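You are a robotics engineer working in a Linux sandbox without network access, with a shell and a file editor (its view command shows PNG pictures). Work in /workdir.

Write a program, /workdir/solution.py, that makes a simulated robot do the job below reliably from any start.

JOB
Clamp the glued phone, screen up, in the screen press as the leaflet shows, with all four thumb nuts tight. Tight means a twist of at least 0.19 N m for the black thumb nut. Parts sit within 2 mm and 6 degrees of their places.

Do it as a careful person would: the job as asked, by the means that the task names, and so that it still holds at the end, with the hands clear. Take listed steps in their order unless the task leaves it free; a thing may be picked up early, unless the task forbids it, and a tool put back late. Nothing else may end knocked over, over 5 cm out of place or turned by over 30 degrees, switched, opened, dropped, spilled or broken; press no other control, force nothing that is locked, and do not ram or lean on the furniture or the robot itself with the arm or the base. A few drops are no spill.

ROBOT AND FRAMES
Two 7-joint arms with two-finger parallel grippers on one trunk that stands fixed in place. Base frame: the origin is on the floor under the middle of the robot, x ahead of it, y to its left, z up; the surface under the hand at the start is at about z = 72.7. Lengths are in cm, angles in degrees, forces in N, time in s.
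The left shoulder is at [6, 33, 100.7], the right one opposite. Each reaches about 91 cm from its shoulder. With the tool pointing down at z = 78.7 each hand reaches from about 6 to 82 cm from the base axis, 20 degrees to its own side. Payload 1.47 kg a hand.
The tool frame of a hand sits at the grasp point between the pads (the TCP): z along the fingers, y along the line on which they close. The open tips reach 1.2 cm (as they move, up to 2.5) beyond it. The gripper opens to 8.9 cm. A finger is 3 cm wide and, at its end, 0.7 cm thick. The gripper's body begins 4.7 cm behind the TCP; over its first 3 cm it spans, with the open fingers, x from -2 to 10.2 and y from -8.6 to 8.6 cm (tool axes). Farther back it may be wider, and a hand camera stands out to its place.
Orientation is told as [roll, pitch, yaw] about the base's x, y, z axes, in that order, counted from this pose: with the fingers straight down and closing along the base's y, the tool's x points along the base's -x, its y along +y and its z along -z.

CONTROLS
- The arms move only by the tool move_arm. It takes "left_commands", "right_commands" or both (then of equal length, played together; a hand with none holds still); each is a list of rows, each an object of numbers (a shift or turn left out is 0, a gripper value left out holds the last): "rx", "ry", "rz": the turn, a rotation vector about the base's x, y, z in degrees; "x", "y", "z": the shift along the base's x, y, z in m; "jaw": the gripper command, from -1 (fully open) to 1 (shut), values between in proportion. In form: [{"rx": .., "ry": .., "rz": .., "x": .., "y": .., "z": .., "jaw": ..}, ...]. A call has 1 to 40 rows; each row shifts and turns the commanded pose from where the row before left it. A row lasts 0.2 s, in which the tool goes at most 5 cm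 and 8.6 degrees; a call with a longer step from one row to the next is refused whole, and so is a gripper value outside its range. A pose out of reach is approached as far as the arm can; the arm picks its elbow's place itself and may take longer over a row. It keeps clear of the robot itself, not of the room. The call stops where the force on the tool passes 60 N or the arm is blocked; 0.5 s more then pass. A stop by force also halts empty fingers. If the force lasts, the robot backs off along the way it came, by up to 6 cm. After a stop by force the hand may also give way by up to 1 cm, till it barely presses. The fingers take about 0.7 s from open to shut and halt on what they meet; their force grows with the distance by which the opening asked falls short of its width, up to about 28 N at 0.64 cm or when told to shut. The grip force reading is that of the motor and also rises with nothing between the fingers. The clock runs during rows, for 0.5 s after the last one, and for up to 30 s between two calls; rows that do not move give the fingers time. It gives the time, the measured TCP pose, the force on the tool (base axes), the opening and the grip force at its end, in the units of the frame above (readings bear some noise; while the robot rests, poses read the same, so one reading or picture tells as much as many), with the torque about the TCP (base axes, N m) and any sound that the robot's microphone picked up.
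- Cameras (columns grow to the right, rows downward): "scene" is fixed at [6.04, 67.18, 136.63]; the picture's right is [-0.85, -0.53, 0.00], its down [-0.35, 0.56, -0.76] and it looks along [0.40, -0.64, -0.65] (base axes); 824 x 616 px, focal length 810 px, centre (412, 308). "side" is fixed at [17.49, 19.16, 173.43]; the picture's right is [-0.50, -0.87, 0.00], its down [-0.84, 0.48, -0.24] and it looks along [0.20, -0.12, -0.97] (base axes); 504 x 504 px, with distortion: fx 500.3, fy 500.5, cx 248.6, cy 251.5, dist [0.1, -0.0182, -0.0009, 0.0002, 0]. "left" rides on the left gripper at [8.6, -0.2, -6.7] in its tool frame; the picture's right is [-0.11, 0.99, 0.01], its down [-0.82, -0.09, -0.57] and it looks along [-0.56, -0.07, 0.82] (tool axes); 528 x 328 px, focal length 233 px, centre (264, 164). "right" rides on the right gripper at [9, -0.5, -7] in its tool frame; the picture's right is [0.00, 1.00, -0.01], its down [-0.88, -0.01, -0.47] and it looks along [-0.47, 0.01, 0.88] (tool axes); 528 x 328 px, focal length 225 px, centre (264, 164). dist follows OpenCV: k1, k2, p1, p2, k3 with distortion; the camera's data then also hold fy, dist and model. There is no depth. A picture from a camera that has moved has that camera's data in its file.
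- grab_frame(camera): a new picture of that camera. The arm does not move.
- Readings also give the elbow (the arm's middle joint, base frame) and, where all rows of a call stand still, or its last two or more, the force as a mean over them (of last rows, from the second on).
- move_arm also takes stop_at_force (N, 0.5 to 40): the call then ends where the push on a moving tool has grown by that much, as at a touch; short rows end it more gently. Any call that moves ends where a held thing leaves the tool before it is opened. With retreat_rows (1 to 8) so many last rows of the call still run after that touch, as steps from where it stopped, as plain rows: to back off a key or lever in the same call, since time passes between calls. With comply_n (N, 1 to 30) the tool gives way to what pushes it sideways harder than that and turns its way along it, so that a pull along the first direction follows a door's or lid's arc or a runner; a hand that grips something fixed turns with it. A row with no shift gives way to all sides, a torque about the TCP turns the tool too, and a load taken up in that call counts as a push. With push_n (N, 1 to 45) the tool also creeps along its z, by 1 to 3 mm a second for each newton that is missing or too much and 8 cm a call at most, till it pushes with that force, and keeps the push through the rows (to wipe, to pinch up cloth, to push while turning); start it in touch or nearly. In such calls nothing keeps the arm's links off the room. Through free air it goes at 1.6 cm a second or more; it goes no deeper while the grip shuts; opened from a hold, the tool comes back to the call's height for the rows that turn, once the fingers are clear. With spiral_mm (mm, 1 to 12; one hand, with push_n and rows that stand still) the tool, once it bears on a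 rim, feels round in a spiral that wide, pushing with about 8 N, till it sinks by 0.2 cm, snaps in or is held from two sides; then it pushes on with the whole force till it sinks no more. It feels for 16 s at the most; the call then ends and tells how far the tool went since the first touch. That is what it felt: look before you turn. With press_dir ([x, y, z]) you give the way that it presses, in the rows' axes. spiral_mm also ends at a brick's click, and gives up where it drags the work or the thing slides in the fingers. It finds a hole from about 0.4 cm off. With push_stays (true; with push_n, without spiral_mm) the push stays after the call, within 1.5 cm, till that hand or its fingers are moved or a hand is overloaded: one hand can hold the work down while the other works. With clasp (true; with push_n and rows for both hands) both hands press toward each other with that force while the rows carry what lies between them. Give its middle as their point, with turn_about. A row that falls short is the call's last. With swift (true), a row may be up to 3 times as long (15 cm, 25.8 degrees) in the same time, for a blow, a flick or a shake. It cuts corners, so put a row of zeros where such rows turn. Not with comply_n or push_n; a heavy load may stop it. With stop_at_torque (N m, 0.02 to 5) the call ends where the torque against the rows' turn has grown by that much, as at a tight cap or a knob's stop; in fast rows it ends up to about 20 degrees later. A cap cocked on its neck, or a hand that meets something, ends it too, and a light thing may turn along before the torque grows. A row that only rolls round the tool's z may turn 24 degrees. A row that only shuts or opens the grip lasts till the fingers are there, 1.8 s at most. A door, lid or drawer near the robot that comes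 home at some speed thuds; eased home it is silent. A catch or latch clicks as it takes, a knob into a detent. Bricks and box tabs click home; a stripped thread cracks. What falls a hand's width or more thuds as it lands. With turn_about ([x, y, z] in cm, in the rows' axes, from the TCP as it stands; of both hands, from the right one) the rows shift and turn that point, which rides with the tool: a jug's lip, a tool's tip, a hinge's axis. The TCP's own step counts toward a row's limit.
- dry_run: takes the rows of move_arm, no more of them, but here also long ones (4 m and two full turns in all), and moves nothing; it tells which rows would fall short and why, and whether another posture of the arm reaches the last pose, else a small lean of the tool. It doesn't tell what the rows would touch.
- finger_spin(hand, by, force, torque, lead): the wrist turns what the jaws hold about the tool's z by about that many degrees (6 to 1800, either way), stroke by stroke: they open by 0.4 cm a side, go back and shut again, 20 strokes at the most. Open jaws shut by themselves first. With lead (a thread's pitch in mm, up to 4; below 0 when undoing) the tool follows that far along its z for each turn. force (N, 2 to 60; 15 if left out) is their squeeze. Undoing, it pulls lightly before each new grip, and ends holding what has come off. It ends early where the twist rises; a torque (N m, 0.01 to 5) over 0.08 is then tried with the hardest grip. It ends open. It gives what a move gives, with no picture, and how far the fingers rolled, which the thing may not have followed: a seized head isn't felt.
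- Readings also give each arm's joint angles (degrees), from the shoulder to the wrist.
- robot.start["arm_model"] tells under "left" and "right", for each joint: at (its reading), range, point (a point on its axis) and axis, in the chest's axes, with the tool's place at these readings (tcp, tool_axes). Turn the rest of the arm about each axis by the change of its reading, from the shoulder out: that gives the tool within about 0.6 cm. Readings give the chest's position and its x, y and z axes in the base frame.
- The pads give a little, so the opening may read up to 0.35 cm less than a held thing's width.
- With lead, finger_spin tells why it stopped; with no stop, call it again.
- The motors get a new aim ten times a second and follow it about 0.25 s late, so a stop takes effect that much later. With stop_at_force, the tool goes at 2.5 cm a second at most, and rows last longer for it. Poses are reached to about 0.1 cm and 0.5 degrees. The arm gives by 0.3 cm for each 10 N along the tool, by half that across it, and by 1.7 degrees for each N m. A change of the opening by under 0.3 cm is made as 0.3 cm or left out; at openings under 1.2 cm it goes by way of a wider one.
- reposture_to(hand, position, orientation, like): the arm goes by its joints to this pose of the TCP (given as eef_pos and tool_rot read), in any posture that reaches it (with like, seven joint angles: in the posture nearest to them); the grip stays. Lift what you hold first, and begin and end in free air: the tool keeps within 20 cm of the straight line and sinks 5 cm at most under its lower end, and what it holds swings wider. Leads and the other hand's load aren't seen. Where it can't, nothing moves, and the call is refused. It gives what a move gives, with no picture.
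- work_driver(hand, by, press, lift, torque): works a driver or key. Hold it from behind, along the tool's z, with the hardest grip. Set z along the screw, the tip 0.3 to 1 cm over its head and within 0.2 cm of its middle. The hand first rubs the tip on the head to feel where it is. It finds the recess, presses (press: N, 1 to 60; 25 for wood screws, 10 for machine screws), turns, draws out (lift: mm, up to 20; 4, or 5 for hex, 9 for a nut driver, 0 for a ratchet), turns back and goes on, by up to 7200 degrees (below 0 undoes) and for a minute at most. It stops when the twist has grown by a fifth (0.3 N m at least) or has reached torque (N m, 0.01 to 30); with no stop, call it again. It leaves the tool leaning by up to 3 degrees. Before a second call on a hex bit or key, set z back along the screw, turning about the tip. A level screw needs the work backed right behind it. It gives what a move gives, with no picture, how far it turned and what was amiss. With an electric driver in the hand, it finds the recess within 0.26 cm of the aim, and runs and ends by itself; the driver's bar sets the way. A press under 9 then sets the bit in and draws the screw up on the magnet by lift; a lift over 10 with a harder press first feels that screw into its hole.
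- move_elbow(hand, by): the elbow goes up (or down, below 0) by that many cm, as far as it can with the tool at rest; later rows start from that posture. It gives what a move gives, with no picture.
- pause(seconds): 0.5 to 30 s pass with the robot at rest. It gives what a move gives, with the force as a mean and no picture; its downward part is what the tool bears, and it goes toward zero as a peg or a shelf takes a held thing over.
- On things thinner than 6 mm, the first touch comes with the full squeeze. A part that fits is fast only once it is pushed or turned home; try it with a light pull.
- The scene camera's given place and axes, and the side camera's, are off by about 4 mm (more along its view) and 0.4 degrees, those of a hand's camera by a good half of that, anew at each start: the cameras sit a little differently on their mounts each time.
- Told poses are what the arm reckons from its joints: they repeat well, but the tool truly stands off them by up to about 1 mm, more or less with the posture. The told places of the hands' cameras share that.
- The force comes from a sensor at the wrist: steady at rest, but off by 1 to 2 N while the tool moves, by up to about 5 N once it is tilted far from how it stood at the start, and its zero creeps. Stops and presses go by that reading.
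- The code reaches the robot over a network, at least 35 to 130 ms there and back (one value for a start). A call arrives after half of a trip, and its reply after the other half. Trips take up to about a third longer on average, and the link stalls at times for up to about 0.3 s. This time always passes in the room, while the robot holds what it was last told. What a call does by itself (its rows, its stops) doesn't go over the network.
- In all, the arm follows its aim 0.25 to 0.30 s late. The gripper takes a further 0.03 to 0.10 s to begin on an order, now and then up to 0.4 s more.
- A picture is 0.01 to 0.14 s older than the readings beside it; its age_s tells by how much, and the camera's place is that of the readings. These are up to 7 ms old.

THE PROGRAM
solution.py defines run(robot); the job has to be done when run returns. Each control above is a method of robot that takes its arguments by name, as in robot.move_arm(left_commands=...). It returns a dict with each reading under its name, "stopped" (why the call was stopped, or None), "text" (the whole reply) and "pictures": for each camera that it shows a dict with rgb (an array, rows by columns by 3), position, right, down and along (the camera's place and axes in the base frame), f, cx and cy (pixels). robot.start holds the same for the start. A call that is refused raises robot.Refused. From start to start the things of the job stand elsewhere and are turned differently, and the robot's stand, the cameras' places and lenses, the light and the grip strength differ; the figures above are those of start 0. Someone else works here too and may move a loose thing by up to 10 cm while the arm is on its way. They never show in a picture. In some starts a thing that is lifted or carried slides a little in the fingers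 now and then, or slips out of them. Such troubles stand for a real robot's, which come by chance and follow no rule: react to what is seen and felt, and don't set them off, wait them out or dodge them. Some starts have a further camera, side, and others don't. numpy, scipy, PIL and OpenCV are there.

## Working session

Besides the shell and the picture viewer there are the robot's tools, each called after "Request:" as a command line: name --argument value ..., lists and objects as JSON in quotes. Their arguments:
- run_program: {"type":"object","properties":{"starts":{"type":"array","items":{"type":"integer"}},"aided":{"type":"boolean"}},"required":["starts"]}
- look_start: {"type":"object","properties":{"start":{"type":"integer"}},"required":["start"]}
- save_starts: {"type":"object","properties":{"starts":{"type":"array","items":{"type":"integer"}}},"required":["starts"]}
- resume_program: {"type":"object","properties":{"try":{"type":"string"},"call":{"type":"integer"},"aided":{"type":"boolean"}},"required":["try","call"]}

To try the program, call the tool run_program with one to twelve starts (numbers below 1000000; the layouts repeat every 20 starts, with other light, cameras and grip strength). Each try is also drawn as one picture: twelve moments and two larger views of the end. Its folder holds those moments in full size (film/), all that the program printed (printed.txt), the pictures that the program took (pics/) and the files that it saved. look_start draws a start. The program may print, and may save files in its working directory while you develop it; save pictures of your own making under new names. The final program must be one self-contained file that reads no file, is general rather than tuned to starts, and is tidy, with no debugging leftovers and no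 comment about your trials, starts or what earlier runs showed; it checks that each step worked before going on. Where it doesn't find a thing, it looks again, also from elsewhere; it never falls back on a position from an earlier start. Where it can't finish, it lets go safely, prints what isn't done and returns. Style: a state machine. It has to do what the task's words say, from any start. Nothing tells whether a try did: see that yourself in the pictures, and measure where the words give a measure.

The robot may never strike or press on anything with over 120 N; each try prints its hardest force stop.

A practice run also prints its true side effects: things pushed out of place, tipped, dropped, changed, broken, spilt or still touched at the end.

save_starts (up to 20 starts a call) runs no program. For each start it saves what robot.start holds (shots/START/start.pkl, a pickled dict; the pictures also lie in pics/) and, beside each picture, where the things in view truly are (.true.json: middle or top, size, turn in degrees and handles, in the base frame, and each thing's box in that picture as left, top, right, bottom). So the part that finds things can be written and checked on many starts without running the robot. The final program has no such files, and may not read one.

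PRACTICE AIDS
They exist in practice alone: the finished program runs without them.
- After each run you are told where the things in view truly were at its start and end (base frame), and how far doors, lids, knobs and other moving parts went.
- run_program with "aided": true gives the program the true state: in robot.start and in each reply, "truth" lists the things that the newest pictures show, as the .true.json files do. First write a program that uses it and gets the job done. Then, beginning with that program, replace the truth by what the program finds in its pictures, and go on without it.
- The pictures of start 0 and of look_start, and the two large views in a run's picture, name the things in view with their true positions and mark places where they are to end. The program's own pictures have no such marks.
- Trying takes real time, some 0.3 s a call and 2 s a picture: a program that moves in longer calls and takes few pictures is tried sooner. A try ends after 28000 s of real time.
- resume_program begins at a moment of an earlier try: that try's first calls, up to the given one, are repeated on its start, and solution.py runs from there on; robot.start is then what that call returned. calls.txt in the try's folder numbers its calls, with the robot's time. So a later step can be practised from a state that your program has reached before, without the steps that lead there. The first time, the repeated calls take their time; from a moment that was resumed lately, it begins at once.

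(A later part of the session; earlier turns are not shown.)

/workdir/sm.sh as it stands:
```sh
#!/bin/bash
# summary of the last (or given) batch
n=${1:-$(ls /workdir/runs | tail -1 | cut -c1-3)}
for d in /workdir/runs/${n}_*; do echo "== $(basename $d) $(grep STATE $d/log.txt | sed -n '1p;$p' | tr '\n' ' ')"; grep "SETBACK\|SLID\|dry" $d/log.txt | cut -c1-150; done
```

Request:
run_program --starts '[221,223,224,225,227,228,229,230,233,234,236,239]'

```text
start 221: the program ran to its end; ended at 2106 s after 1088 calls; force stops 0; side effects: none; picture: runs/051_start221/film.png
truly, at the start (base frame, cm): brass dowel middle [52.6, -2.2, 75.9], turned 177.0 degrees; brass dowel middle [81.5, -1.7, 75.9], turned 37.0 degrees; blue mould middle [71.9, 8.3, 75.8], turned 93.0 degrees; glued phone middle [71.6, 17.1, 75.8], turned 82.0 degrees; foam pad middle [73.0, 25.0, 75.7], turned -95.0 degrees; clear pressure plate middle [71.8, -22.7, 76.9], turned -20.0 degrees; red stop sleeve middle [52.3, 17.2, 74.7], turned 146.0 degrees; white washer middle [60.7, -15.5, 75.6], turned 76.0 degrees; red stop sleeve middle [53.3, 21.1, 74.7], turned 20.0 degrees; white washer middle [60.1, -21.7, 75.6], turned -103.0 degrees; red stop sleeve middle [62.9, 16.2, 75.5], turned 178.0 degrees; white washer middle [59.6, -27.8, 75.6], turned -82.0 degrees; red stop sleeve middle [56.5, 29.2, 75.5], turned 133.0 degrees; white washer middle [59.2, -34.0, 75.6], turned 71.0 degrees; black thumb nut middle [56.3, -41.0, 74.5], turned 91.0 degrees; black thumb nut middle [52.0, -13.6, 75.3], turned -36.0 degrees
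truly, at the end (base frame, cm): brass dowel middle [62.0, -5.0, 76.4], turned 128.0 degrees; brass dowel middle [76.1, -6.8, 76.4], turned 35.0 degrees; blue mould middle [69.0, -5.9, 76.4], turned 83.0 degrees; glued phone middle [68.9, -5.9, 76.9], turned -97.0 degrees; foam pad middle [69.1, -5.9, 77.5], turned -98.0 degrees; clear pressure plate middle [69.1, -5.8, 79.4], turned -97.0 degrees; red stop sleeve middle [74.2, -11.3, 76.9], turned 173.0 degrees; white washer middle [64.0, -0.5, 78.9], turned 59.0 degrees; red stop sleeve middle [75.4, -1.9, 76.9], turned 31.0 degrees; white washer middle [74.2, -11.3, 78.9], turned -122.0 degrees; red stop sleeve middle [62.8, -9.8, 76.9], turned -157.0 degrees; white washer middle [75.3, -1.9, 78.9], turned 2.0 degrees; red stop sleeve middle [63.9, -0.5, 76.9], turned 40.0 degrees; white washer middle [62.8, -9.8, 78.9], turned 157.0 degrees; black thumb nut middle [75.3, -1.9, 79.8], turned -47.0 degrees; black thumb nut middle [74.1, -11.3, 79.8], turned -87.0 degrees
pick: the dowel is not where it was seen
The phone is clamped.

start 223: the program ran to its end; ended at 1691 s after 941 calls; force stops 0; side effects: none; picture: runs/051_start223/film.png
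truly, at the start (base frame, cm): brass dowel middle [41.9, 0.3, 75.9], turned 132.0 degrees; brass dowel middle [42.9, 16.2, 75.9], turned 28.0 degrees; blue mould middle [57.4, 8.2, 75.8], turned 96.0 degrees; glued phone middle [58.0, 16.1, 75.8], turned 96.0 degrees; foam pad middle [54.0, 24.4, 75.7], turned -76.0 degrees; clear pressure plate middle [67.0, -21.0, 76.9], turned -93.0 degrees; red stop sleeve middle [49.9, -29.9, 75.6], turned -1.0 degrees; white washer middle [55.4, -18.1, 75.6], turned -83.0 degrees; red stop sleeve middle [66.4, 17.4, 75.6], turned 158.0 degrees; white washer middle [56.9, -24.0, 75.6], turned -57.0 degrees; red stop sleeve middle [39.0, 18.1, 75.6], turned -67.0 degrees; white washer middle [58.3, -29.9, 75.6], turned 110.0 degrees; red stop sleeve middle [38.3, 22.5, 75.6], turned 99.0 degrees; white washer middle [60.0, -35.9, 75.6], turned -80.0 degrees; black thumb nut middle [50.4, -16.9, 75.3], turned 122.0 degrees; black thumb nut middle [44.0, -5.1, 75.3], turned -93.0 degrees
truly, at the end (base frame, cm): brass dowel middle [54.6, -6.9, 76.4], turned 148.0 degrees; brass dowel middle [68.4, -3.6, 76.4], turned 87.0 degrees; blue mould middle [61.5, -5.2, 76.4], turned 103.0 degrees; glued phone middle [61.5, -5.2, 76.9], turned -77.0 degrees; foam pad middle [61.5, -5.3, 77.6], turned -76.0 degrees; clear pressure plate middle [61.6, -5.3, 79.4], turned -77.0 degrees; red stop sleeve middle [57.1, -11.3, 76.9], turned 102.0 degrees; white washer middle [68.3, -8.7, 78.9], turned -130.0 degrees; red stop sleeve middle [68.3, -8.6, 76.9], turned 126.0 degrees; white washer middle [57.1, -11.2, 78.9], turned -99.0 degrees; red stop sleeve middle [66.1, 0.6, 76.9], turned -113.0 degrees; white washer middle [54.9,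 -2.0, 78.9], turned 83.0 degrees; red stop sleeve middle [54.9, -2.0, 76.9], turned 37.0 degrees; white washer middle [66.1, 0.7, 78.9], turned 8.0 degrees; black thumb nut middle [66.0, 0.6, 79.8], turned -9.0 degrees; black thumb nut middle [57.0, -11.3, 79.8], turned -157.0 degrees
The phone is clamped.

start 224: the program ran to its end; ended at 1967 s after 1017 calls; force stops 0; side effects: none; picture: runs/051_start224/film.png
truly, at the start (base frame, cm): brass dowel middle [49.6, 29.7, 74.4], turned -69.0 degrees; brass dowel middle [67.5, -29.1, 74.4], turned -76.0 degrees; blue mould middle [64.9, 12.8, 74.2], turned -87.0 degrees; glued phone middle [67.1, 21.8, 74.2], turned 110.0 degrees; foam pad middle [63.6, 31.3, 74.1], turned -83.0 degrees; clear pressure plate middle [72.5, -16.4, 75.3], turned 16.0 degrees; red stop sleeve middle [77.2, 12.2, 74.0], turned -143.0 degrees; white washer middle [60.1, -10.9, 74.0], turned 76.0 degrees; red stop sleeve middle [50.3, 1.0, 74.0], turned -168.0 degrees; white washer middle [60.8, -17.1, 74.0], turned -86.0 degrees; red stop sleeve middle [47.5, 5.0, 73.2], turned -125.0 degrees; white washer middle [61.6, -23.1, 74.0], turned -80.0 degrees; red stop sleeve middle [47.7, 12.9, 74.0], turned -60.0 degrees; white washer middle [62.4, -29.2, 74.0], turned 88.0 degrees; black thumb nut middle [51.1, -4.0, 73.8], turned 83.0 degrees; black thumb nut middle [54.4, -33.4, 73.8], turned 86.0 degrees
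truly, at the end (base frame, cm): brass dowel middle [59.6, -0.3, 74.9], turned -127.0 degrees; brass dowel middle [73.7, 1.8, 74.9], turned -37.0 degrees; blue mould middle [66.7, 0.7, 74.8], turned -82.0 degrees; glued phone middle [66.8, 0.6, 75.3], turned -82.0 degrees; foam pad middle [66.6, 0.7, 76.0], turned -82.0 degrees; clear pressure plate middle [66.6, 0.8, 77.8], turned 98.0 degrees; red stop sleeve middle [71.7, 6.3, 75.4], turned 158.0 degrees; white washer middle [61.7, -4.7, 77.3], turned 65.0 degrees; red stop sleeve middle [61.6, -4.8, 75.4], turned 148.0 degrees; white washer middle [60.3, 4.7, 77.3], turned -116.0 degrees; red stop sleeve middle [73.0, -3.1, 75.4], turned -110.0 degrees; white washer middle [71.7, 6.3, 77.3], turned -138.0 degrees; red stop sleeve middle [60.3, 4.6, 75.4], turned -119.0 degrees; white washer middle [73.0, -3.1, 77.3], turned 180.0 degrees; black thumb nut middle [71.6, 6.3, 78.3], turned -15.0 degrees; black thumb nut middle [61.6, -4.7, 78.3], turned 14.0 degrees
The phone is clamped.

start 225: the program ran to its end; ended at 1652 s after 855 calls; force stops 0; side effects: none; picture: runs/051_start225/film.png
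truly, at the start (base frame, cm): brass dowel middle [73.6, -16.8, 72.5], turned 77.0 degrees; brass dowel middle [49.9, -7.8, 74.2], turned 165.0 degrees; blue mould middle [65.2, -4.9, 74.1], turned 73.0 degrees; glued phone middle [65.5, 4.0, 74.1], turned 88.0 degrees; foam pad middle [67.8, 12.1, 74.0], turned -103.0 degrees; clear pressure plate middle [60.5, -41.0, 74.8], turned 143.0 degrees; red stop sleeve middle [54.6, 4.0, 73.8], turned 102.0 degrees; white washer middle [50.5, -24.5, 73.9], turned -106.0 degrees; red stop sleeve middle [47.5, 12.3, 73.1], turned -72.0 degrees; white washer middle [49.2, -30.2, 73.9], turned 74.0 degrees; red stop sleeve middle [41.2, -14.8, 73.1], turned -43.0 degrees; white washer middle [47.8, -35.9, 73.9], turned -83.0 degrees; red stop sleeve middle [50.2, 20.8, 73.1], turned 96.0 degrees; white washer middle [46.5, -41.6, 73.9], turned 69.0 degrees; black thumb nut middle [60.7, -27.7, 73.6], turned 8.0 degrees; black thumb nut middle [37.2, -47.9, 72.9], turned 73.0 degrees
truly, at the end (base frame, cm): brass dowel middle [67.1, -17.7, 74.7], turned -148.0 degrees; brass dowel middle [53.9, -14.4, 74.7], turned 131.0 degrees; blue mould middle [60.5, -16.0, 74.6], turned 76.0 degrees; glued phone middle [60.5, -16.0, 75.1], turned -104.0 degrees; foam pad middle [60.5, -16.1, 75.8], turned -104.0 degrees; clear pressure plate middle [60.5, -16.0, 77.5], turned 76.0 degrees; red stop sleeve middle [67.0, -13.0, 75.2], turned 54.0 degrees; white washer middle [56.4, -10.4, 77.0], turned -108.0 degrees; red stop sleeve middle [54.1, -19.1, 75.2], turned -43.0 degrees; white washer middle [64.7, -21.8, 77.0], turned 114.0 degrees; red stop sleeve middle [56.3, -10.3, 75.2], turned 0.0 degrees; white washer middle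 [66.9, -13.1, 77.0], turned -131.0 degrees; red stop sleeve middle [64.8, -21.8, 75.2], turned 119.0 degrees; white washer middle [54.1, -19.2, 77.0], turned 6.0 degrees; black thumb nut middle [56.3, -10.3, 77.9], turned -108.0 degrees; black thumb nut middle [66.9, -13.0, 77.9], turned 21.0 degrees
pick: the sleeve is not where it was seen
The phone is clamped.

start 227: the program ran to its end; ended at 1520 s after 783 calls; force stops 0; side effects: none; picture: runs/051_start227/film.png
truly, at the start (base frame, cm): brass dowel middle [30.3, 26.4, 75.8], turned 120.0 degrees; brass dowel middle [30.7, -6.7, 75.8], turned -26.0 degrees; blue mould middle [44.7, 15.0, 75.7], turned 97.0 degrees; glued phone middle [42.0, 25.1, 75.7], turned -88.0 degrees; foam pad middle [42.5, 33.9, 75.6], turned -88.0 degrees; clear pressure plate middle [45.1, -27.4, 76.0], turned 159.0 degrees; red stop sleeve middle [31.3, 39.4, 74.7], turned -95.0 degrees; white washer middle [35.4, -7.2, 75.5], turned -77.0 degrees; red stop sleeve middle [53.3, 22.3, 75.5], turned -63.0 degrees; white washer middle [35.6, -13.2, 75.5], turned -105.0 degrees; red stop sleeve middle [23.9, 21.1, 74.7], turned -134.0 degrees; white washer middle [35.9, -19.2, 75.5], turned -100.0 degrees; red stop sleeve middle [28.7, 28.6, 75.5], turned -137.0 degrees; white washer middle [36.2, -25.2, 75.5], turned 106.0 degrees; black thumb nut middle [49.0, -6.0, 75.2], turned 15.0 degrees; black thumb nut middle [41.4, -6.7, 75.2], turned 82.0 degrees
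truly, at the end (base frame, cm): brass dowel middle [49.8, 3.9, 76.3], turned 136.0 degrees; brass dowel middle [35.8, 3.4, 76.3], turned 34.0 degrees; blue mould middle [42.8, 3.6, 76.3], turned 92.0 degrees; glued phone middle [42.7, 3.6, 76.8], turned -88.0 degrees; foam pad middle [42.8, 3.6, 77.4], turned -88.0 degrees; clear pressure plate middle [42.8, 3.7, 79.2], turned 92.0 degrees; red stop sleeve middle [37.0, 8.1, 76.8], turned 160.0 degrees; white washer middle [37.4, -1.3, 78.7], turned -94.0 degrees; red stop sleeve middle [37.4, -1.3, 76.8], turned -139.0 degrees; white washer middle [48.7, -0.7, 78.7], turned -152.0 degrees; red stop sleeve middle [48.7, -0.7, 76.8], turned 164.0 degrees; white washer middle [37.0, 8.2, 78.7], turned -131.0 degrees; red stop sleeve middle [48.3, 8.5, 76.8], turned 87.0 degrees; white washer middle [48.3, 8.6, 78.7], turned 63.0 degrees; black thumb nut middle [37.4, -1.2, 79.6], turned -43.0 degrees; black thumb nut middle [48.6, -0.8, 79.6], turned -5.0 degrees
The phone is clamped.

start 228: the program ran to its end; ended at 1741 s after 922 calls; force stops 0; side effects: none; picture: runs/051_start228/film.png
truly, at the start (base frame, cm): brass dowel middle [37.1, 14.5, 75.7], turned 151.0 degrees; brass dowel middle [32.9, -51.6, 74.1], turned 168.0 degrees; blue mould middle [52.3, -6.2, 75.6], turned 69.0 degrees; glued phone middle [54.0, 1.7, 75.6], turned 74.0 degrees; foam pad middle [53.8, 10.7, 75.5], turned -95.0 degrees; clear pressure plate middle [53.6, -41.6, 76.4], turned 143.0 degrees; red stop sleeve middle [35.3, 18.6, 74.6], turned 69.0 degrees; white washer middle [41.9, -27.8, 75.4], turned 83.0 degrees; red stop sleeve middle [57.4, 17.1, 74.6], turned -140.0 degrees; white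 washer middle [41.3, -33.6, 75.4], turned 88.0 degrees; red stop sleeve middle [43.4, 7.3, 75.4], turned 73.0 degrees; white washer middle [40.8, -39.4, 75.4], turned -92.0 degrees; red stop sleeve middle [33.7, 5.9, 74.6], turned 123.0 degrees; white washer middle [40.4, -45.2, 75.4], turned 67.0 degrees; black thumb nut middle [36.4, -31.9, 75.3], turned 130.0 degrees; black thumb nut middle [29.1, -46.8, 74.4], turned 112.0 degrees
truly, at the end (base frame, cm): brass dowel middle [43.7, -17.5, 76.2], turned 129.0 degrees; brass dowel middle [57.1, -18.8, 76.2], turned 39.0 degrees; blue mould middle [50.4, -18.2, 76.1], turned 84.0 degrees; glued phone middle [50.4, -18.2, 76.6], turned -96.0 degrees; foam pad middle [50.4, -18.2, 77.3], turned -96.0 degrees; clear pressure plate middle [50.4, -18.2, 79.0], turned 84.0 degrees; red stop sleeve middle [55.4, -23.2, 76.7], turned 100.0 degrees; white washer middle [44.5, -22.1, 78.5], turned 80.0 degrees; red stop sleeve middle [44.6, -22.2, 76.7], turned 145.0 degrees; white washer middle [55.4, -23.3, 78.5], turned 44.0 degrees; red stop sleeve middle [56.4, -14.3, 76.7], turned 177.0 degrees; white washer middle [45.5, -13.2, 78.5], turned -135.0 degrees; red stop sleeve middle [45.5, -13.2, 76.7], turned 152.0 degrees; white washer middle [56.4, -14.3, 78.5], turned 160.0 degrees; black thumb nut middle [45.4, -13.2, 79.4], turned 163.0 degrees; black thumb nut middle [56.3, -14.2, 79.4], turned -150.0 degrees
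inspect: stopped in row 23 (right hand): the held thing left the tool; the commanded pose is now the measured
pick: the sleeve is not where it was seen
The phone is clamped.

start 229: the program ran to its end; ended at 1854 s after 1013 calls; force stops 0; side effects: none; picture: runs/051_start229/film.png
truly, at the start (base frame, cm): brass dowel middle [38.3, -15.1, 74.2], turned -18.0 degrees; brass dowel middle [31.9, 6.7, 73.4], turned -29.0 degrees; blue mould middle [51.2, 10.2, 74.0], turned 102.0 degrees; glued phone middle [51.4, 18.6, 74.0], turned 104.0 degrees; foam pad middle [48.3, 25.9, 73.9], turned -80.0 degrees; clear pressure plate middle [57.8, -17.9, 75.1], turned 25.0 degrees; red stop sleeve middle [61.0, 22.1, 72.9], turned 100.0 degrees; white washer middle [46.8, -14.0, 73.8], turned -65.0 degrees; red stop sleeve middle [62.3, 14.1, 73.1], turned 29.0 degrees; white washer middle [47.8, -19.7, 73.8], turned 97.0 degrees; red stop sleeve middle [41.7, 14.1, 73.8], turned 100.0 degrees; white washer middle [48.9, -25.4, 73.8], turned -65.0 degrees; red stop sleeve middle [32.8, 1.4, 73.1], turned -117.0 degrees; white washer middle [49.9, -31.0, 73.8], turned 108.0 degrees; black thumb nut middle [42.6, -29.1, 73.6], turned -70.0 degrees; black thumb nut middle [56.0, -32.8, 73.6], turned -98.0 degrees
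truly, at the end (base frame, cm): brass dowel middle [59.2, -1.6, 74.6], turned -36.0 degrees; brass dowel middle [45.9, -3.9, 74.6], turned -35.0 degrees; blue mould middle [52.6, -2.8, 74.6], turned 100.0 degrees; glued phone middle [52.7, -2.8, 75.1], turned -80.0 degrees; foam pad middle [52.5, -2.7, 75.7], turned -80.0 degrees; clear pressure plate middle [52.6, -2.7, 77.4], turned 100.0 degrees; red stop sleeve middle [48.0, -8.0, 75.1], turned 55.0 degrees; white washer middle [48.0, -8.0, 76.9], turned -60.0 degrees; red stop sleeve middle [58.6, -6.2, 75.1], turned -121.0 degrees; white washer middle [58.6, -6.3, 76.9], turned 120.0 degrees; red stop sleeve middle [57.1, 2.6, 75.1], turned 55.0 degrees; white washer middle [57.1, 2.6, 76.9], turned -21.0 degrees; red stop sleeve middle [46.5, 0.8, 75.1], turned -147.0 degrees; white washer middle [46.5, 0.8, 76.9], turned -149.0 degrees; black thumb nut middle [57.1, 2.6, 77.8], turned 46.0 degrees; black thumb nut middle [46.5, 0.8, 77.8], turned -56.0 degrees
pick: the nut is not where it was seen
The phone is clamped.

start 230: the program ran to its end; ended at 1732 s after 912 calls; force stops 0; side effects: none; picture: runs/051_start230/film.png
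truly, at the start (base frame, cm): brass dowel middle [44.4, -16.5, 73.7], turned -32.0 degrees; brass dowel middle [51.0, -46.6, 73.7], turned 5.0 degrees; blue mould middle [64.1, 2.3, 74.3], turned 95.0 degrees; glued phone middle [65.3, 10.6, 74.3], turned 85.0 degrees; foam pad middle [61.9, 20.1, 74.2], turned -87.0 degrees; clear pressure plate middle [66.1, -41.7, 74.6], turned 145.0 degrees; red stop sleeve middle [74.3, 12.1, 73.4], turned 13.0 degrees; white washer middle [55.7, -20.5, 74.2], turned -89.0 degrees; red stop sleeve middle [46.3, 19.7, 74.1], turned -141.0 degrees; white washer middle [55.9, -26.3, 74.2], turned -104.0 degrees; red stop sleeve middle [43.9, -4.3, 73.4], turned 60.0 degrees; white washer middle [56.3, -32.3, 74.2], turned 94.0 degrees; red stop sleeve middle [43.8, 11.4, 73.4], turned -103.0 degrees; white washer middle [56.7, -38.2, 74.2], turned -71.0 degrees; black thumb nut middle [60.9, -24.6, 73.9], turned 126.0 degrees; black thumb nut middle [44.6, -22.1, 73.1], turned 158.0 degrees
truly, at the end (base frame, cm): brass dowel middle [55.9, -10.0, 75.0], turned -24.0 degrees; brass dowel middle [69.6, -9.2, 75.0], turned 48.0 degrees; blue mould middle [62.7, -9.6, 74.9], turned 93.0 degrees; glued phone middle [62.7, -9.5, 75.4], turned -87.0 degrees; foam pad middle [62.7, -9.6, 76.1], turned -87.0 degrees; clear pressure plate middle [62.7, -9.6, 77.8], turned 93.0 degrees; red stop sleeve middle [68.6, -13.9, 75.5], turned -83.0 degrees; white washer middle [68.6, -14.0, 77.3], turned -27.0 degrees; red stop sleeve middle [68.1, -4.7, 75.5], turned 69.0 degrees; white washer middle [56.9, -5.4, 77.3], turned -164.0 degrees; red stop sleeve middle [57.0, -5.3, 75.5], turned 109.0 degrees; white washer middle [68.1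, -4.7, 77.3], turned -162.0 degrees; red stop sleeve middle [57.5, -14.6, 75.5], turned -67.0 degrees; white washer middle [57.5, -14.6, 77.3], turned 33.0 degrees; black thumb nut middle [68.0, -4.8, 78.2], turned 141.0 degrees; black thumb nut middle [68.6, -13.9, 78.2], turned 179.0 degrees
The phone is clamped.

start 233: the program ran to its end; ended at 1716 s after 903 calls; force stops 0; side effects: none; picture: runs/051_start233/film.png
truly, at the start (base frame, cm): brass dowel middle [38.6, -8.7, 75.6], turned -147.0 degrees; brass dowel middle [34.6, -41.7, 74.8], turned 166.0 degrees; blue mould middle [52.7, 3.6, 75.4], turned 77.0 degrees; glued phone middle [53.6, 12.9, 75.4], turned -113.0 degrees; foam pad middle [56.0, 22.5, 75.3], turned -98.0 degrees; clear pressure plate middle [49.4, -35.0, 76.1], turned 110.0 degrees; red stop sleeve middle [66.0, -7.3, 74.3], turned 74.0 degrees; white washer middle [41.5, -17.0, 75.2], turned -117.0 degrees; red stop sleeve middle [43.5, 23.4, 75.2], turned 73.0 degrees; white washer middle [40.7, -23.0, 75.2], turned 60.0 degrees; red stop sleeve middle [39.4, 16.2, 75.2], turned -155.0 degrees; white washer middle [39.9, -29.2, 75.2], turned 83.0 degrees; red stop sleeve middle [34.6, 9.4, 74.4], turned 126.0 degrees; white washer middle [38.9, -35.2, 75.2], turned -107.0 degrees; black thumb nut middle [51.2, -17.6, 75.0], turned 115.0 degrees; black thumb nut middle [29.8, -35.1, 75.0], turned -99.0 degrees
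truly, at the end (base frame, cm): brass dowel middle [43.4, -6.4, 76.1], turned -136.0 degrees; brass dowel middle [57.4, -8.5, 76.1], turned -137.0 degrees; blue mould middle [50.5, -7.5, 76.0], turned 82.0 degrees; glued phone middle [50.5, -7.6, 76.5], turned -99.0 degrees; foam pad middle [50.5, -7.5, 77.2], turned -99.0 degrees; clear pressure plate middle [50.5, -7.4, 79.0], turned 82.0 degrees; red stop sleeve middle [55.4, -12.9, 76.6], turned 179.0 degrees; white washer middle [45.5, -2.0, 78.5], turned -133.0 degrees; red stop sleeve middle [44.1, -11.2, 76.6], turned -77.0 degrees; white washer middle [56.8, -3.6, 78.5], turned 138.0 degrees; red stop sleeve middle [56.8, -3.6, 76.6], turned 130.0 degrees; white washer middle [44.1, -11.2, 78.5], turned -171.0 degrees; red stop sleeve middle [45.5, -1.9, 76.6], turned 65.0 degrees; white washer middle [55.3, -12.9, 78.5], turned -152.0 degrees; black thumb nut middle [55.3, -12.9, 79.4], turned 147.0 degrees; black thumb nut middle [56.7, -3.6, 79.4], turned 20.0 degrees
The phone is clamped.

start 234: the program ran to its end; ended at 1638 s after 851 calls; force stops 0; side effects: none; picture: runs/051_start234/film.png
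truly, at the start (base frame, cm): brass dowel middle [53.9, 25.7, 75.5], turned -17.0 degrees; brass dowel middle [52.0, 12.7, 75.5], turned -84.0 degrees; blue mould middle [68.0, 12.1, 75.4], turned 76.0 degrees; glued phone middle [72.0, 20.4, 75.4], turned -96.0 degrees; foam pad middle [71.9, 28.6, 75.3], turned -104.0 degrees; clear pressure plate middle [62.9, -19.7, 76.4], turned 55.0 degrees; red stop sleeve middle [47.3, 10.6, 74.4], turned -38.0 degrees; white washer middle [54.4, -7.6, 75.2], turned -108.0 degrees; red stop sleeve middle [60.8, 20.8, 75.2], turned 167.0 degrees; white washer middle [53.1, -13.3, 75.2], turned -88.0 degrees; red stop sleeve middle [56.9, 14.0, 75.2], turned 71.0 degrees; white washer middle [51.7, -18.9, 75.2], turned 57.0 degrees; red stop sleeve middle [57.7, 27.7, 75.2], turned -66.0 degrees; white washer middle [50.4, -24.6, 75.2], turned -108.0 degrees; black thumb nut middle [49.2, -10.5, 75.0], turned 46.0 degrees; black thumb nut middle [47.4, 4.7, 74.3], turned 137.0 degrees
truly, at the end (base frame, cm): brass dowel middle [70.8, -1.0, 76.0], turned 30.0 degrees; brass dowel middle [57.7, 2.2, 76.0], turned -59.0 degrees; blue mould middle [64.2, 0.7, 76.0], turned 76.0 degrees; glued phone middle [64.2, 0.7, 76.4], turned -104.0 degrees; foam pad middle [64.2, 0.7, 77.1], turned -104.0 degrees; clear pressure plate middle [64.3, 0.6, 78.8], turned 77.0 degrees; red stop sleeve middle [57.9, -2.5, 76.5], turned -114.0 degrees; white washer middle [57.9, -2.5, 78.3], turned -101.0 degrees; red stop sleeve middle [60.1, 6.3, 76.5], turned 78.0 degrees; white washer middle [70.6, 3.6, 78.3], turned -130.0 degrees; red stop sleeve middle [70.6, 3.7, 76.5], turned 116.0 degrees; white washer middle [60.1, 6.3, 78.3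], turned 70.0 degrees; red stop sleeve middle [68.5, -5.1, 76.5], turned 158.0 degrees; white washer middle [68.4, -5.1, 78.3], turned -125.0 degrees; black thumb nut middle [60.0, 6.3, 79.2], turned -150.0 degrees; black thumb nut middle [70.6, 3.7, 79.2], turned -174.0 degrees
The phone is clamped.

start 236: the program ran to its end; ended at 1689 s after 933 calls; force stops 0; side effects: none; picture: runs/051_start236/film.png
truly, at the start (base frame, cm): brass dowel middle [31.8, 21.9, 74.3], turned 141.0 degrees; brass dowel middle [32.7, 17.7, 74.3], turned 60.0 degrees; blue mould middle [47.2, 14.3, 74.2], turned -94.0 degrees; glued phone middle [47.8, 23.2, 74.2], turned 88.0 degrees; foam pad middle [49.1, 31.2, 74.1], turned -92.0 degrees; clear pressure plate middle [49.1, -20.4, 75.0], turned -100.0 degrees; red stop sleeve middle [43.7, 38.2, 73.2], turned 138.0 degrees; white washer middle [39.4, -8.3, 74.0], turned -80.0 degrees; red stop sleeve middle [35.6, 33.0, 74.0], turned -151.0 degrees; white washer middle [39.2, -14.2, 74.0], turned 74.0 degrees; red stop sleeve middle [36.7, 21.0, 74.0], turned 50.0 degrees; white washer middle [39.1, -20.1, 74.0], turned 76.0 degrees; red stop sleeve middle [37.9, 31.2, 74.0], turned 166.0 degrees; white washer middle [38.9, -26.0, 74.0], turned -82.0 degrees; black thumb nut middle [29.8, -0.4, 73.1], turned 162.0 degrees; black thumb nut middle [34.0, -10.4, 73.8], turned -153.0 degrees
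truly, at the end (base frame, cm): brass dowel middle [54.2, 1.0, 74.8], turned 115.0 degrees; brass dowel middle [40.5, 1.8, 74.8], turned 35.0 degrees; blue mould middle [47.4, 1.4, 74.8], turned -93.0 degrees; glued phone middle [47.4, 1.4, 75.2], turned -93.0 degrees; foam pad middle [47.3, 1.4, 75.9], turned -93.0 degrees; clear pressure plate middle [47.5, 1.5, 77.6], turned -93.0 degrees; red stop sleeve middle [41.7, -2.8, 75.3], turned 19.0 degrees; white washer middle [41.7, -2.8, 77.2], turned -99.0 degrees; red stop sleeve middle [42.2, 6.2, 75.3], turned 110.0 degrees; white washer middle [52.7, -3.5, 77.2], turned 54.0 degrees; red stop sleeve middle [53.2, 5.6, 75.3], turned 18.0 degrees; white washer middle [53.2, 5.7, 77.2], turned 45.0 degrees; red stop sleeve middle [52.7, -3.5, 75.3], turned 111.0 degrees; white washer middle [42.2, 6.3, 77.2], turned -100.0 degrees; black thumb nut middle [42.2, 6.3, 78.1], turned 173.0 degrees; black thumb nut middle [41.6, -2.8, 78.1], turned -67.0 degrees
The phone is clamped.

start 239: the program ran to its end; ended at 1752 s after 894 calls; force stops 0; side effects: none; picture: runs/051_start239/film.png
truly, at the start (base frame, cm): brass dowel middle [57.9, -16.2, 74.1], turned -137.0 degrees; brass dowel middle [52.7, -29.3, 73.3], turned -30.0 degrees; blue mould middle [69.3, 2.6, 73.9], turned -69.0 degrees; glued phone middle [66.3, 9.7, 73.9], turned 105.0 degrees; foam pad middle [65.7, 18.6, 73.8], turned -82.0 degrees; clear pressure plate middle [73.6, -36.6, 74.6], turned -165.0 degrees; red stop sleeve middle [53.4, -7.7, 73.7], turned 91.0 degrees; white washer middle [62.8, -22.1, 73.7], turned -88.0 degrees; red stop sleeve middle [47.7, 8.4, 73.0], turned -154.0 degrees; white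 washer middle [63.5, -27.9, 73.7], turned 103.0 degrees; red stop sleeve middle [51.5, 1.2, 73.7], turned 14.0 degrees; white washer middle [64.4, -33.7, 73.7], turned 85.0 degrees; red stop sleeve middle [53.5, 19.0, 73.7], turned 156.0 degrees; white washer middle [65.3, -39.6, 73.7], turned -98.0 degrees; black thumb nut middle [50.3, -13.0, 72.8], turned 179.0 degrees; black thumb nut middle [56.1, -11.6, 73.5], turned -70.0 degrees
truly, at the end (base frame, cm): brass dowel middle [75.7, -10.0, 74.6], turned -128.0 degrees; brass dowel middle [62.1, -11.7, 74.6], turned -38.0 degrees; blue mould middle [68.9, -10.9, 74.5], turned -83.0 degrees; glued phone middle [68.9, -10.9, 75.0], turned -83.0 degrees; foam pad middle [69.0, -10.8, 75.7], turned -83.0 degrees; clear pressure plate middle [68.9, -10.9, 77.4], turned -83.0 degrees; red stop sleeve middle [64.0, -16.1, 75.0], turned 165.0 degrees; white washer middle [62.8, -7.0, 76.9], turned -134.0 degrees; red stop sleeve middle [75.0, -14.7, 75.0], turned -79.0 degrees; white washer middle [63.9, -16.1, 76.9], turned 86.0 degrees; red stop sleeve middle [62.9, -7.0, 75.0], turned 73.0 degrees; white washer middle [74.9, -14.8, 76.9], turned 116.0 degrees; red stop sleeve middle [73.8, -5.6, 75.0], turned -179.0 degrees; white washer middle [73.8, -5.7, 76.9], turned -53.0 degrees; black thumb nut middle [62.8, -7.0, 77.8], turned 51.0 degrees; black thumb nut middle [64.0, -16.1, 77.8], turned 79.0 degrees
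The phone is clamped.
```

```bash
cd /workdir && ./sm.sh 051; ls runs/051_start221 | grep -v '^v0\|^c0\|^c1\|^v1' ; grep -h "presence" runs/051_*/log.txt | awk '{k=$3; n[k]++; if ($7>=30 && $5>0.75) y[k]++; else if ($7>=30) f[k]++} END {for (k in n) print k, n[k], y[k], f[k]}'; grep -h "wring" runs/051_*/log.txt | awk '{print}' | head -20; grep -c CRACK runs/051_*/log.txt
```

```text
== 051_start221 [0] STATE SURVEY 0.0 14:23:44 [1084] STATE FINISH 2095.4 15:31:28 
[113] SETBACK the dowel is not where it was seen 
== 051_start223 [0] STATE SURVEY 0.0 14:22:56 [937] STATE FINISH 1681.3 15:22:06 
== 051_start224 [0] STATE SURVEY 0.0 14:23:55 [1013] STATE FINISH 1957.3 15:37:21 
== 051_start225 [0] STATE SURVEY 0.0 14:23:26 [851] STATE FINISH 1641.6 15:13:37 
[346] SETBACK the sleeve is not where it was seen 
== 051_start227 [0] STATE SURVEY 0.0 14:23:06 [779] STATE FINISH 1508.7 15:09:28 
== 051_start228 [0] STATE SURVEY 0.0 14:24:20 [918] STATE FINISH 1731.0 15:16:30 
[224] SETBACK stopped in row 23 (right hand): the held thing left the tool; the commanded pose is now the measured one 
[364] SETBACK the sleeve is not where it was seen 
== 051_start229 [0] STATE SURVEY 0.0 14:22:26 [1009] STATE FINISH 1843.9 15:24:14 
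[456] dry right hand would fall short: row 20, 21, 22, 23, 24, 25, 26, 27, 28, 29, 30, 31, 32, 33, 34, 35, 36, 37, 38, 39, 40 (row 20: joint 7 at its 
[457] dry right hand would fall short: row 19, 20, 21, 22, 23, 24, 25, 26, 27, 28, 29, 30, 31, 32, 33, 34, 35, 36, 37, 38, 39, 40 (row 19: joint 7 at 
[458] dry right hand would fall short: row 20, 21, 22, 23, 24, 25, 26, 27, 28, 29, 30, 31, 32, 33, 34, 35, 36, 37, 38, 39, 40 (row 20: joint 7 at its 
[459] dry right hand would fall short: row 20, 21, 22, 23, 24, 25, 26, 27, 28, 29, 30, 31, 32, 33, 34, 35, 36, 37, 38, 39, 40 (row 20: joint 7 at its 
[460] dry right hand would fall short: row 19, 20, 21, 22, 23, 24, 25, 26, 27, 28, 29, 30, 31, 32, 33, 34, 35, 36, 37, 38, 39, 40 (row 19: joint 7 at 
[461] dry right hand would fall short: row 19, 20, 21, 22, 23, 24, 25, 26, 27, 28, 29, 30, 31, 32, 33, 34, 35, 36, 37, 38, 39, 40 (row 19: joint 7 at 
[689] SETBACK the nut is not where it was seen 
== 051_start230 [0] STATE SURVEY 0.0 14:23:55 [908] STATE FINISH 1721.5 15:18:36 
== 051_start233 [0] STATE SURVEY 0.0 14:23:05 [899] STATE FINISH 1706.6 15:23:31 
== 051_start234 [0] STATE SURVEY 0.0 14:22:16 [847] STATE FINISH 1627.3 15:15:47 
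== 051_start236 [0] STATE SURVEY 0.0 14:22:17 [929] STATE FINISH 1678.6 15:18:56 
== 051_start239 [0] STATE SURVEY 0.0 14:22:18 [890] STATE FINISH 1742.5 15:26:31 
calls.txt
film
film.png
log.txt
pics
printed.txt
solution.py
washer 50 48 2
dowel 32 26 
plate 49 48 1
phone 12 12 
mould 12 12 
sleeve 52 51 1
[758] wring -14.6 [0.15 0.09 0.19 0.38] [0.1 0.8 1.1]
[823] wring -6.8 [0.22 0.35] [1.1 2.6 0.8]
[931] wring -20.6 [0.26 0.12 0.13 0.24 0.08 0.49] [ 1.6 -1.1  0.5]
[1058] wring -8.5 [0.28 0.25 0.35] [-2.6 -0.4  1.2]
[1068] wring -4.7 [0.4] [-0.5  1.1  0.3]
[1075] wring -4.4 [0.41] [-0.4 -2.7  0.8]
[1082] wring -4.3 [0.3] [ 2.2 -1.4  0.5]
[667] wring -12.9 [0.15 0.15 0.23 0.31] [ 0.4  0.7 -0.9]
[748] wring -46.3 [ 0.18  0.16  0.25  0.24  0.23  0.12  0.09  0.18  0.12 -0.02 -0.02 -0.03  0.34] [ 2.4  0.8 -0.8]
[827] wring -13.7 [0.14 0.13 0.23 0.3 ] [ 1.3  0.  -0.6]
[908] wring -37.7 [ 0.23  0.25  0.17  0.22  0.1   0.13  0.06 -0.05  0.2   0.19  0.24  0.34] [ 2.3  1.5 -1. ]
[918] wring -6.1 [0.25 0.34] [ 0.4  0.8 -1. ]
[926] wring -6.2 [0.28 0.46] [ 2.   0.5 -0.6]
[935] wring -14.6 [ 0.01 -0.05  0.33] [-0.1  0.   0.2]
[669] wring -18.8 [0.19 0.17 0.07 0.11 0.37] [0.9 0.1 0.6]
[747] wring -12.9 [0.15 0.16 0.24 0.38] [ 1.2 -2.8  1.1]
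[863] wring -7.469 [0.16 0.35] [ 2.6 -2.1 -0.6]
[985] wring -7.45 [0.16 0.37] [-1.3 -2.3  2.3]
[997] wring -4.117 [0.41] [ 3.5 -2.7  0.1]
[1004] wring -4.4 [0.47] [ 0.4 -1.6  0. ]
runs/051_start221/log.txt:0
runs/051_start223/log.txt:0
runs/051_start224/log.txt:0
runs/051_start225/log.txt:0
runs/051_start227/log.txt:0
runs/051_start228/log.txt:0
runs/051_start229/log.txt:0
runs/051_start230/log.txt:0
runs/051_start233/log.txt:0
runs/051_start234/log.txt:0
runs/051_start236/log.txt:0
runs/051_start239/log.txt:0
```

View /workdir/runs/051_start228/film.png

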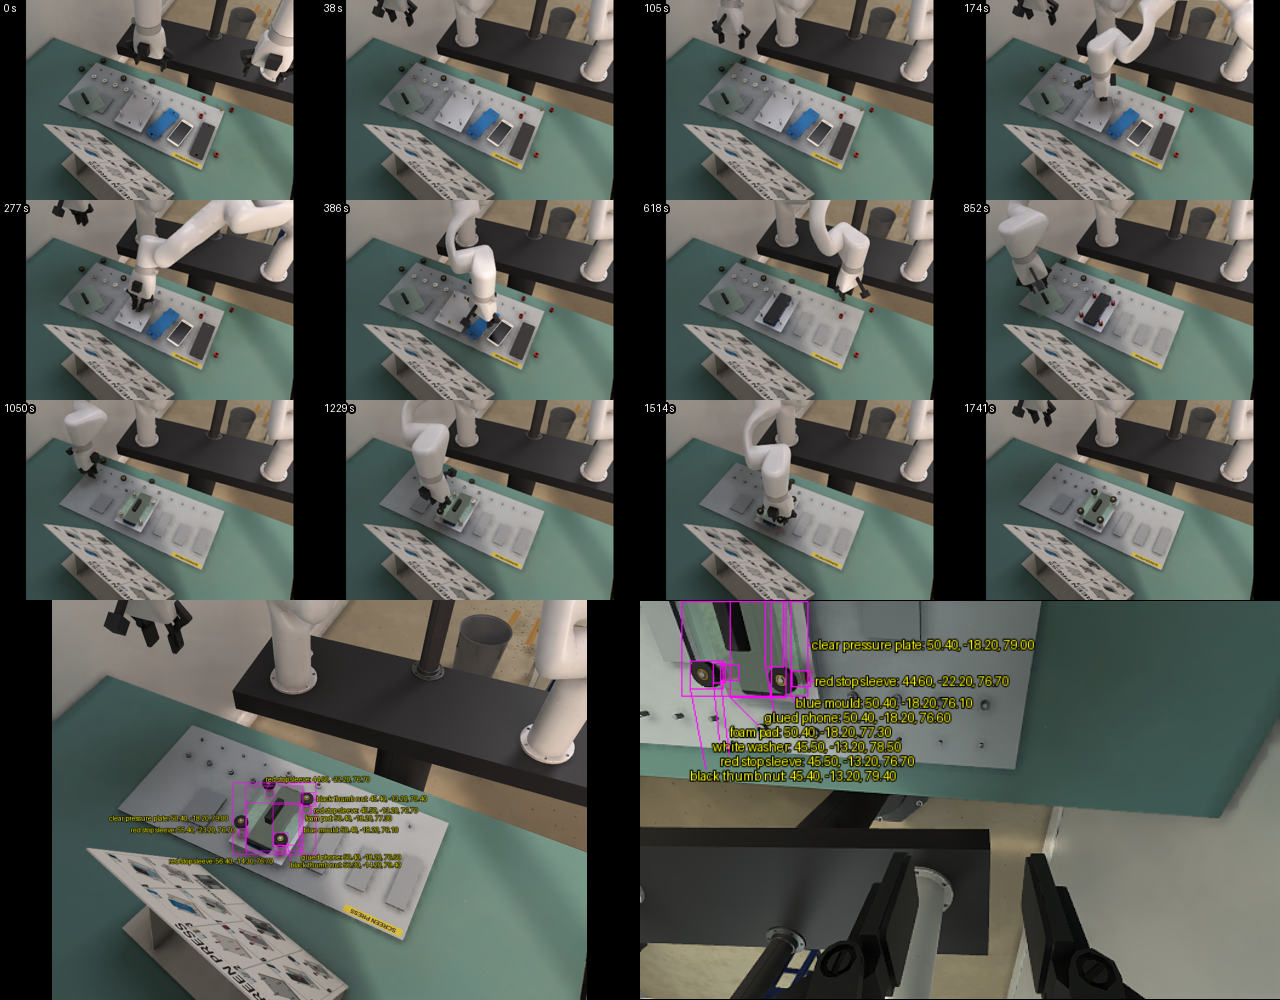

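```bash
cd /workdir && ls tmp | grep -i leaf; ls runs/051_start228/pics | head -12; ls shots | head -30 | tr '\n' ' '; for d in runs/051_*; do echo $d; grep wring $d/log.txt | sed 's/  */ /g; s/\] \[.*\]$/]/' | cut -c1-120; done | head -70
```

```text
000_left.json
000_left.png
000_right.json
000_right.png
000_scene.json
000_scene.png
000_side.json
000_side.png
008_left.json
008_left.png
010_left.json
010_left.png
0 1 10 1001 1005 1014 11 12 13 14 15 16 17 18 19 2 20 21 22 25 28 29 3 4 41 45 5 6 61 7 runs/051_start221
[758] wring -14.6 [0.15 0.09 0.19 0.38]
[823] wring -6.8 [0.22 0.35]
[931] wring -20.6 [0.26 0.12 0.13 0.24 0.08 0.49]
[1058] wring -8.5 [0.28 0.25 0.35]
[1068] wring -4.7 [0.4]
[1075] wring -4.4 [0.41]
[1082] wring -4.3 [0.3]
runs/051_start223
[667] wring -12.9 [0.15 0.15 0.23 0.31]
[748] wring -46.3 [ 0.18 0.16 0.25 0.24 0.23 0.12 0.09 0.18 0.12 -0.02 -0.02 -0.03 0.34]
[827] wring -13.7 [0.14 0.13 0.23 0.3 ]
[908] wring -37.7 [ 0.23 0.25 0.17 0.22 0.1 0.13 0.06 -0.05 0.2 0.19 0.24 0.34]
[918] wring -6.1 [0.25 0.34]
[926] wring -6.2 [0.28 0.46]
[935] wring -14.6 [ 0.01 -0.05 0.33]
runs/051_start224
[669] wring -18.8 [0.19 0.17 0.07 0.11 0.37]
[747] wring -12.9 [0.15 0.16 0.24 0.38]
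[863] wring -7.469 [0.16 0.35]
[985] wring -7.45 [0.16 0.37]
[997] wring -4.117 [0.41]
[1004] wring -4.4 [0.47]
[1011] wring -4.2 [0.47]
runs/051_start225
[600] wring -15.6 [0.24 0.06 0.28 0.26 0.38]
[676] wring -16.6 [0.07 0.07 0.19 0.36]
[750] wring -16.7 [ 0.21 -0.03 0.04 0.35]
[820] wring -12.201 [0.25 0.23 0.14 0.32]
[833] wring -12.2 [0.21 0.27 0.24 0.25 0.34]
[841] wring -6.4 [0.28 0.35]
[849] wring -6.301 [0.27 0.35]
runs/051_start227
[527] wring -10.6 [0.14 0.17 0.3 ]
[607] wring -40.101 [0.07 0.08 0.23 0.25 0.25 0.13 0.04 0.07 0.13 0.19 0.37]
[681] wring -13.5 [0.2 0.18 0.27 0.18 0.35]
[750] wring -19.599 [ 0.12 0.11 -0.06 0.22 0.39]
[760] wring -9.199 [0.06 0.31]
[767] wring -4.5 [0.32]
[777] wring -10.8 [0.25 0.19 0.25 0.41]
runs/051_start228
[660] wring -10.0 [0.14 0.19 0.34]
[736] wring -13.8 [0.04 0.25 0.19 0.31]
[817] wring -39.099 [ 0.22 0.28 0.22 0.15 0.23 0.05 0.17 0.11 -0.14 0.28 0.18 0.24 0.3 ]
[892] wring -10.7 [0.19 0.12 0.28]
[901] wring -4.6 [0.4]
[908] wring -4.4 [0.43]
[916] wring -6.301 [0.27 0.35]
runs/051_start229
[680] wring -14.8 [0.12 0.21 0.18 0.23 0.31]
[783] wring -6.7 [0.23 0.29]
[858] wring -38.299 [ 0.12 0.17 0.13 0.07 0.02 -0.11 0.19 0.2 0.25 0.26 0.29]
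[937] wring -11.6 [0.18 0.21 0.18 0.31]
[957] wring -40.999 [ 0.25 0.23 0.21 0.21 0.15 0.16 0.06 -0.02 0.03 -0.06 0.26 0.35]
[979] wring -47.5 [0.2 0.2 0.22 0.2 0.23 0.18 0.25 0.13 0.23 0.15 0.18 0.16 0.13 0.05 0.02 0.12]
[998] wring -46.199 [ 0.14 0.28 0.26 0.27 0.26 0.24 0.2 0.24 0.27 0.2 0.14 0.22 0.1 0.02 0.02 -0.04]
[1007] wring -14.3 [ 0.03 -0.08 0.31]
runs/051_start230
[673] wring -33.1 [ 0.09 0.16 0.11 0.06 -0.03 0.25 0.21 0.18 0.34]
[739] wring -17.7 [0.08 0.13 0.18 0.22 0.3 ]
[806] wring -21.4 [0.07 0.12 0.16 0.16 0.27 0.3 ]
[876] wring -20.6 [0.01 0.14 0.15 0.21 0.19 0.31]
[888] wring -19.1 [ 0.1 -0.01 0.08 0.36]
[899] wring -20.2 [ 0.06 -0.02 0.16 0.17 0.32]
[906] wring -4.4 [0.29]
runs/051_start233
[647] wring -9.4 [0.09 0.28]
[717] wring -15.3 [ 0.15 -0. 0.19 0.4 ]
[796] wring -17.901 [0.14 0.03 0.1 0.45]
[867] wring -16.1 [ 0.08 -0.05 0.22 0.42]
```

```bash
cd /workdir && python - <<'EOF'
from PIL import Image
import glob
fs=sorted(glob.glob('runs/051_start227/pics/0[0-3]*_*.png'))
print(fs)
a=Image.open([f for f in fs if 'left' in f][2]); b=Image.open([f for f in fs if 'right' in f][2])
m=Image.new('RGB',(1584,984))
m.paste(a.resize((1584,984),Image.LANCZOS),(0,0))
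m.save('tmp/m.png')
EOF
```

```text
['runs/051_start227/pics/000_left.png', 'runs/051_start227/pics/000_right.png', 'runs/051_start227/pics/000_scene.png', 'runs/051_start227/pics/000_side.png', 'runs/051_start227/pics/008_left.png', 'runs/051_start227/pics/010_left.png', 'runs/051_start227/pics/012_left.png', 'runs/051_start227/pics/015_left.png', 'runs/051_start227/pics/017_left.png', 'runs/051_start227/pics/022_right.png', 'runs/051_start227/pics/025_right.png', 'runs/051_start227/pics/027_right.png', 'runs/051_start227/pics/029_right.png', 'runs/051_start227/pics/032_right.png']
```

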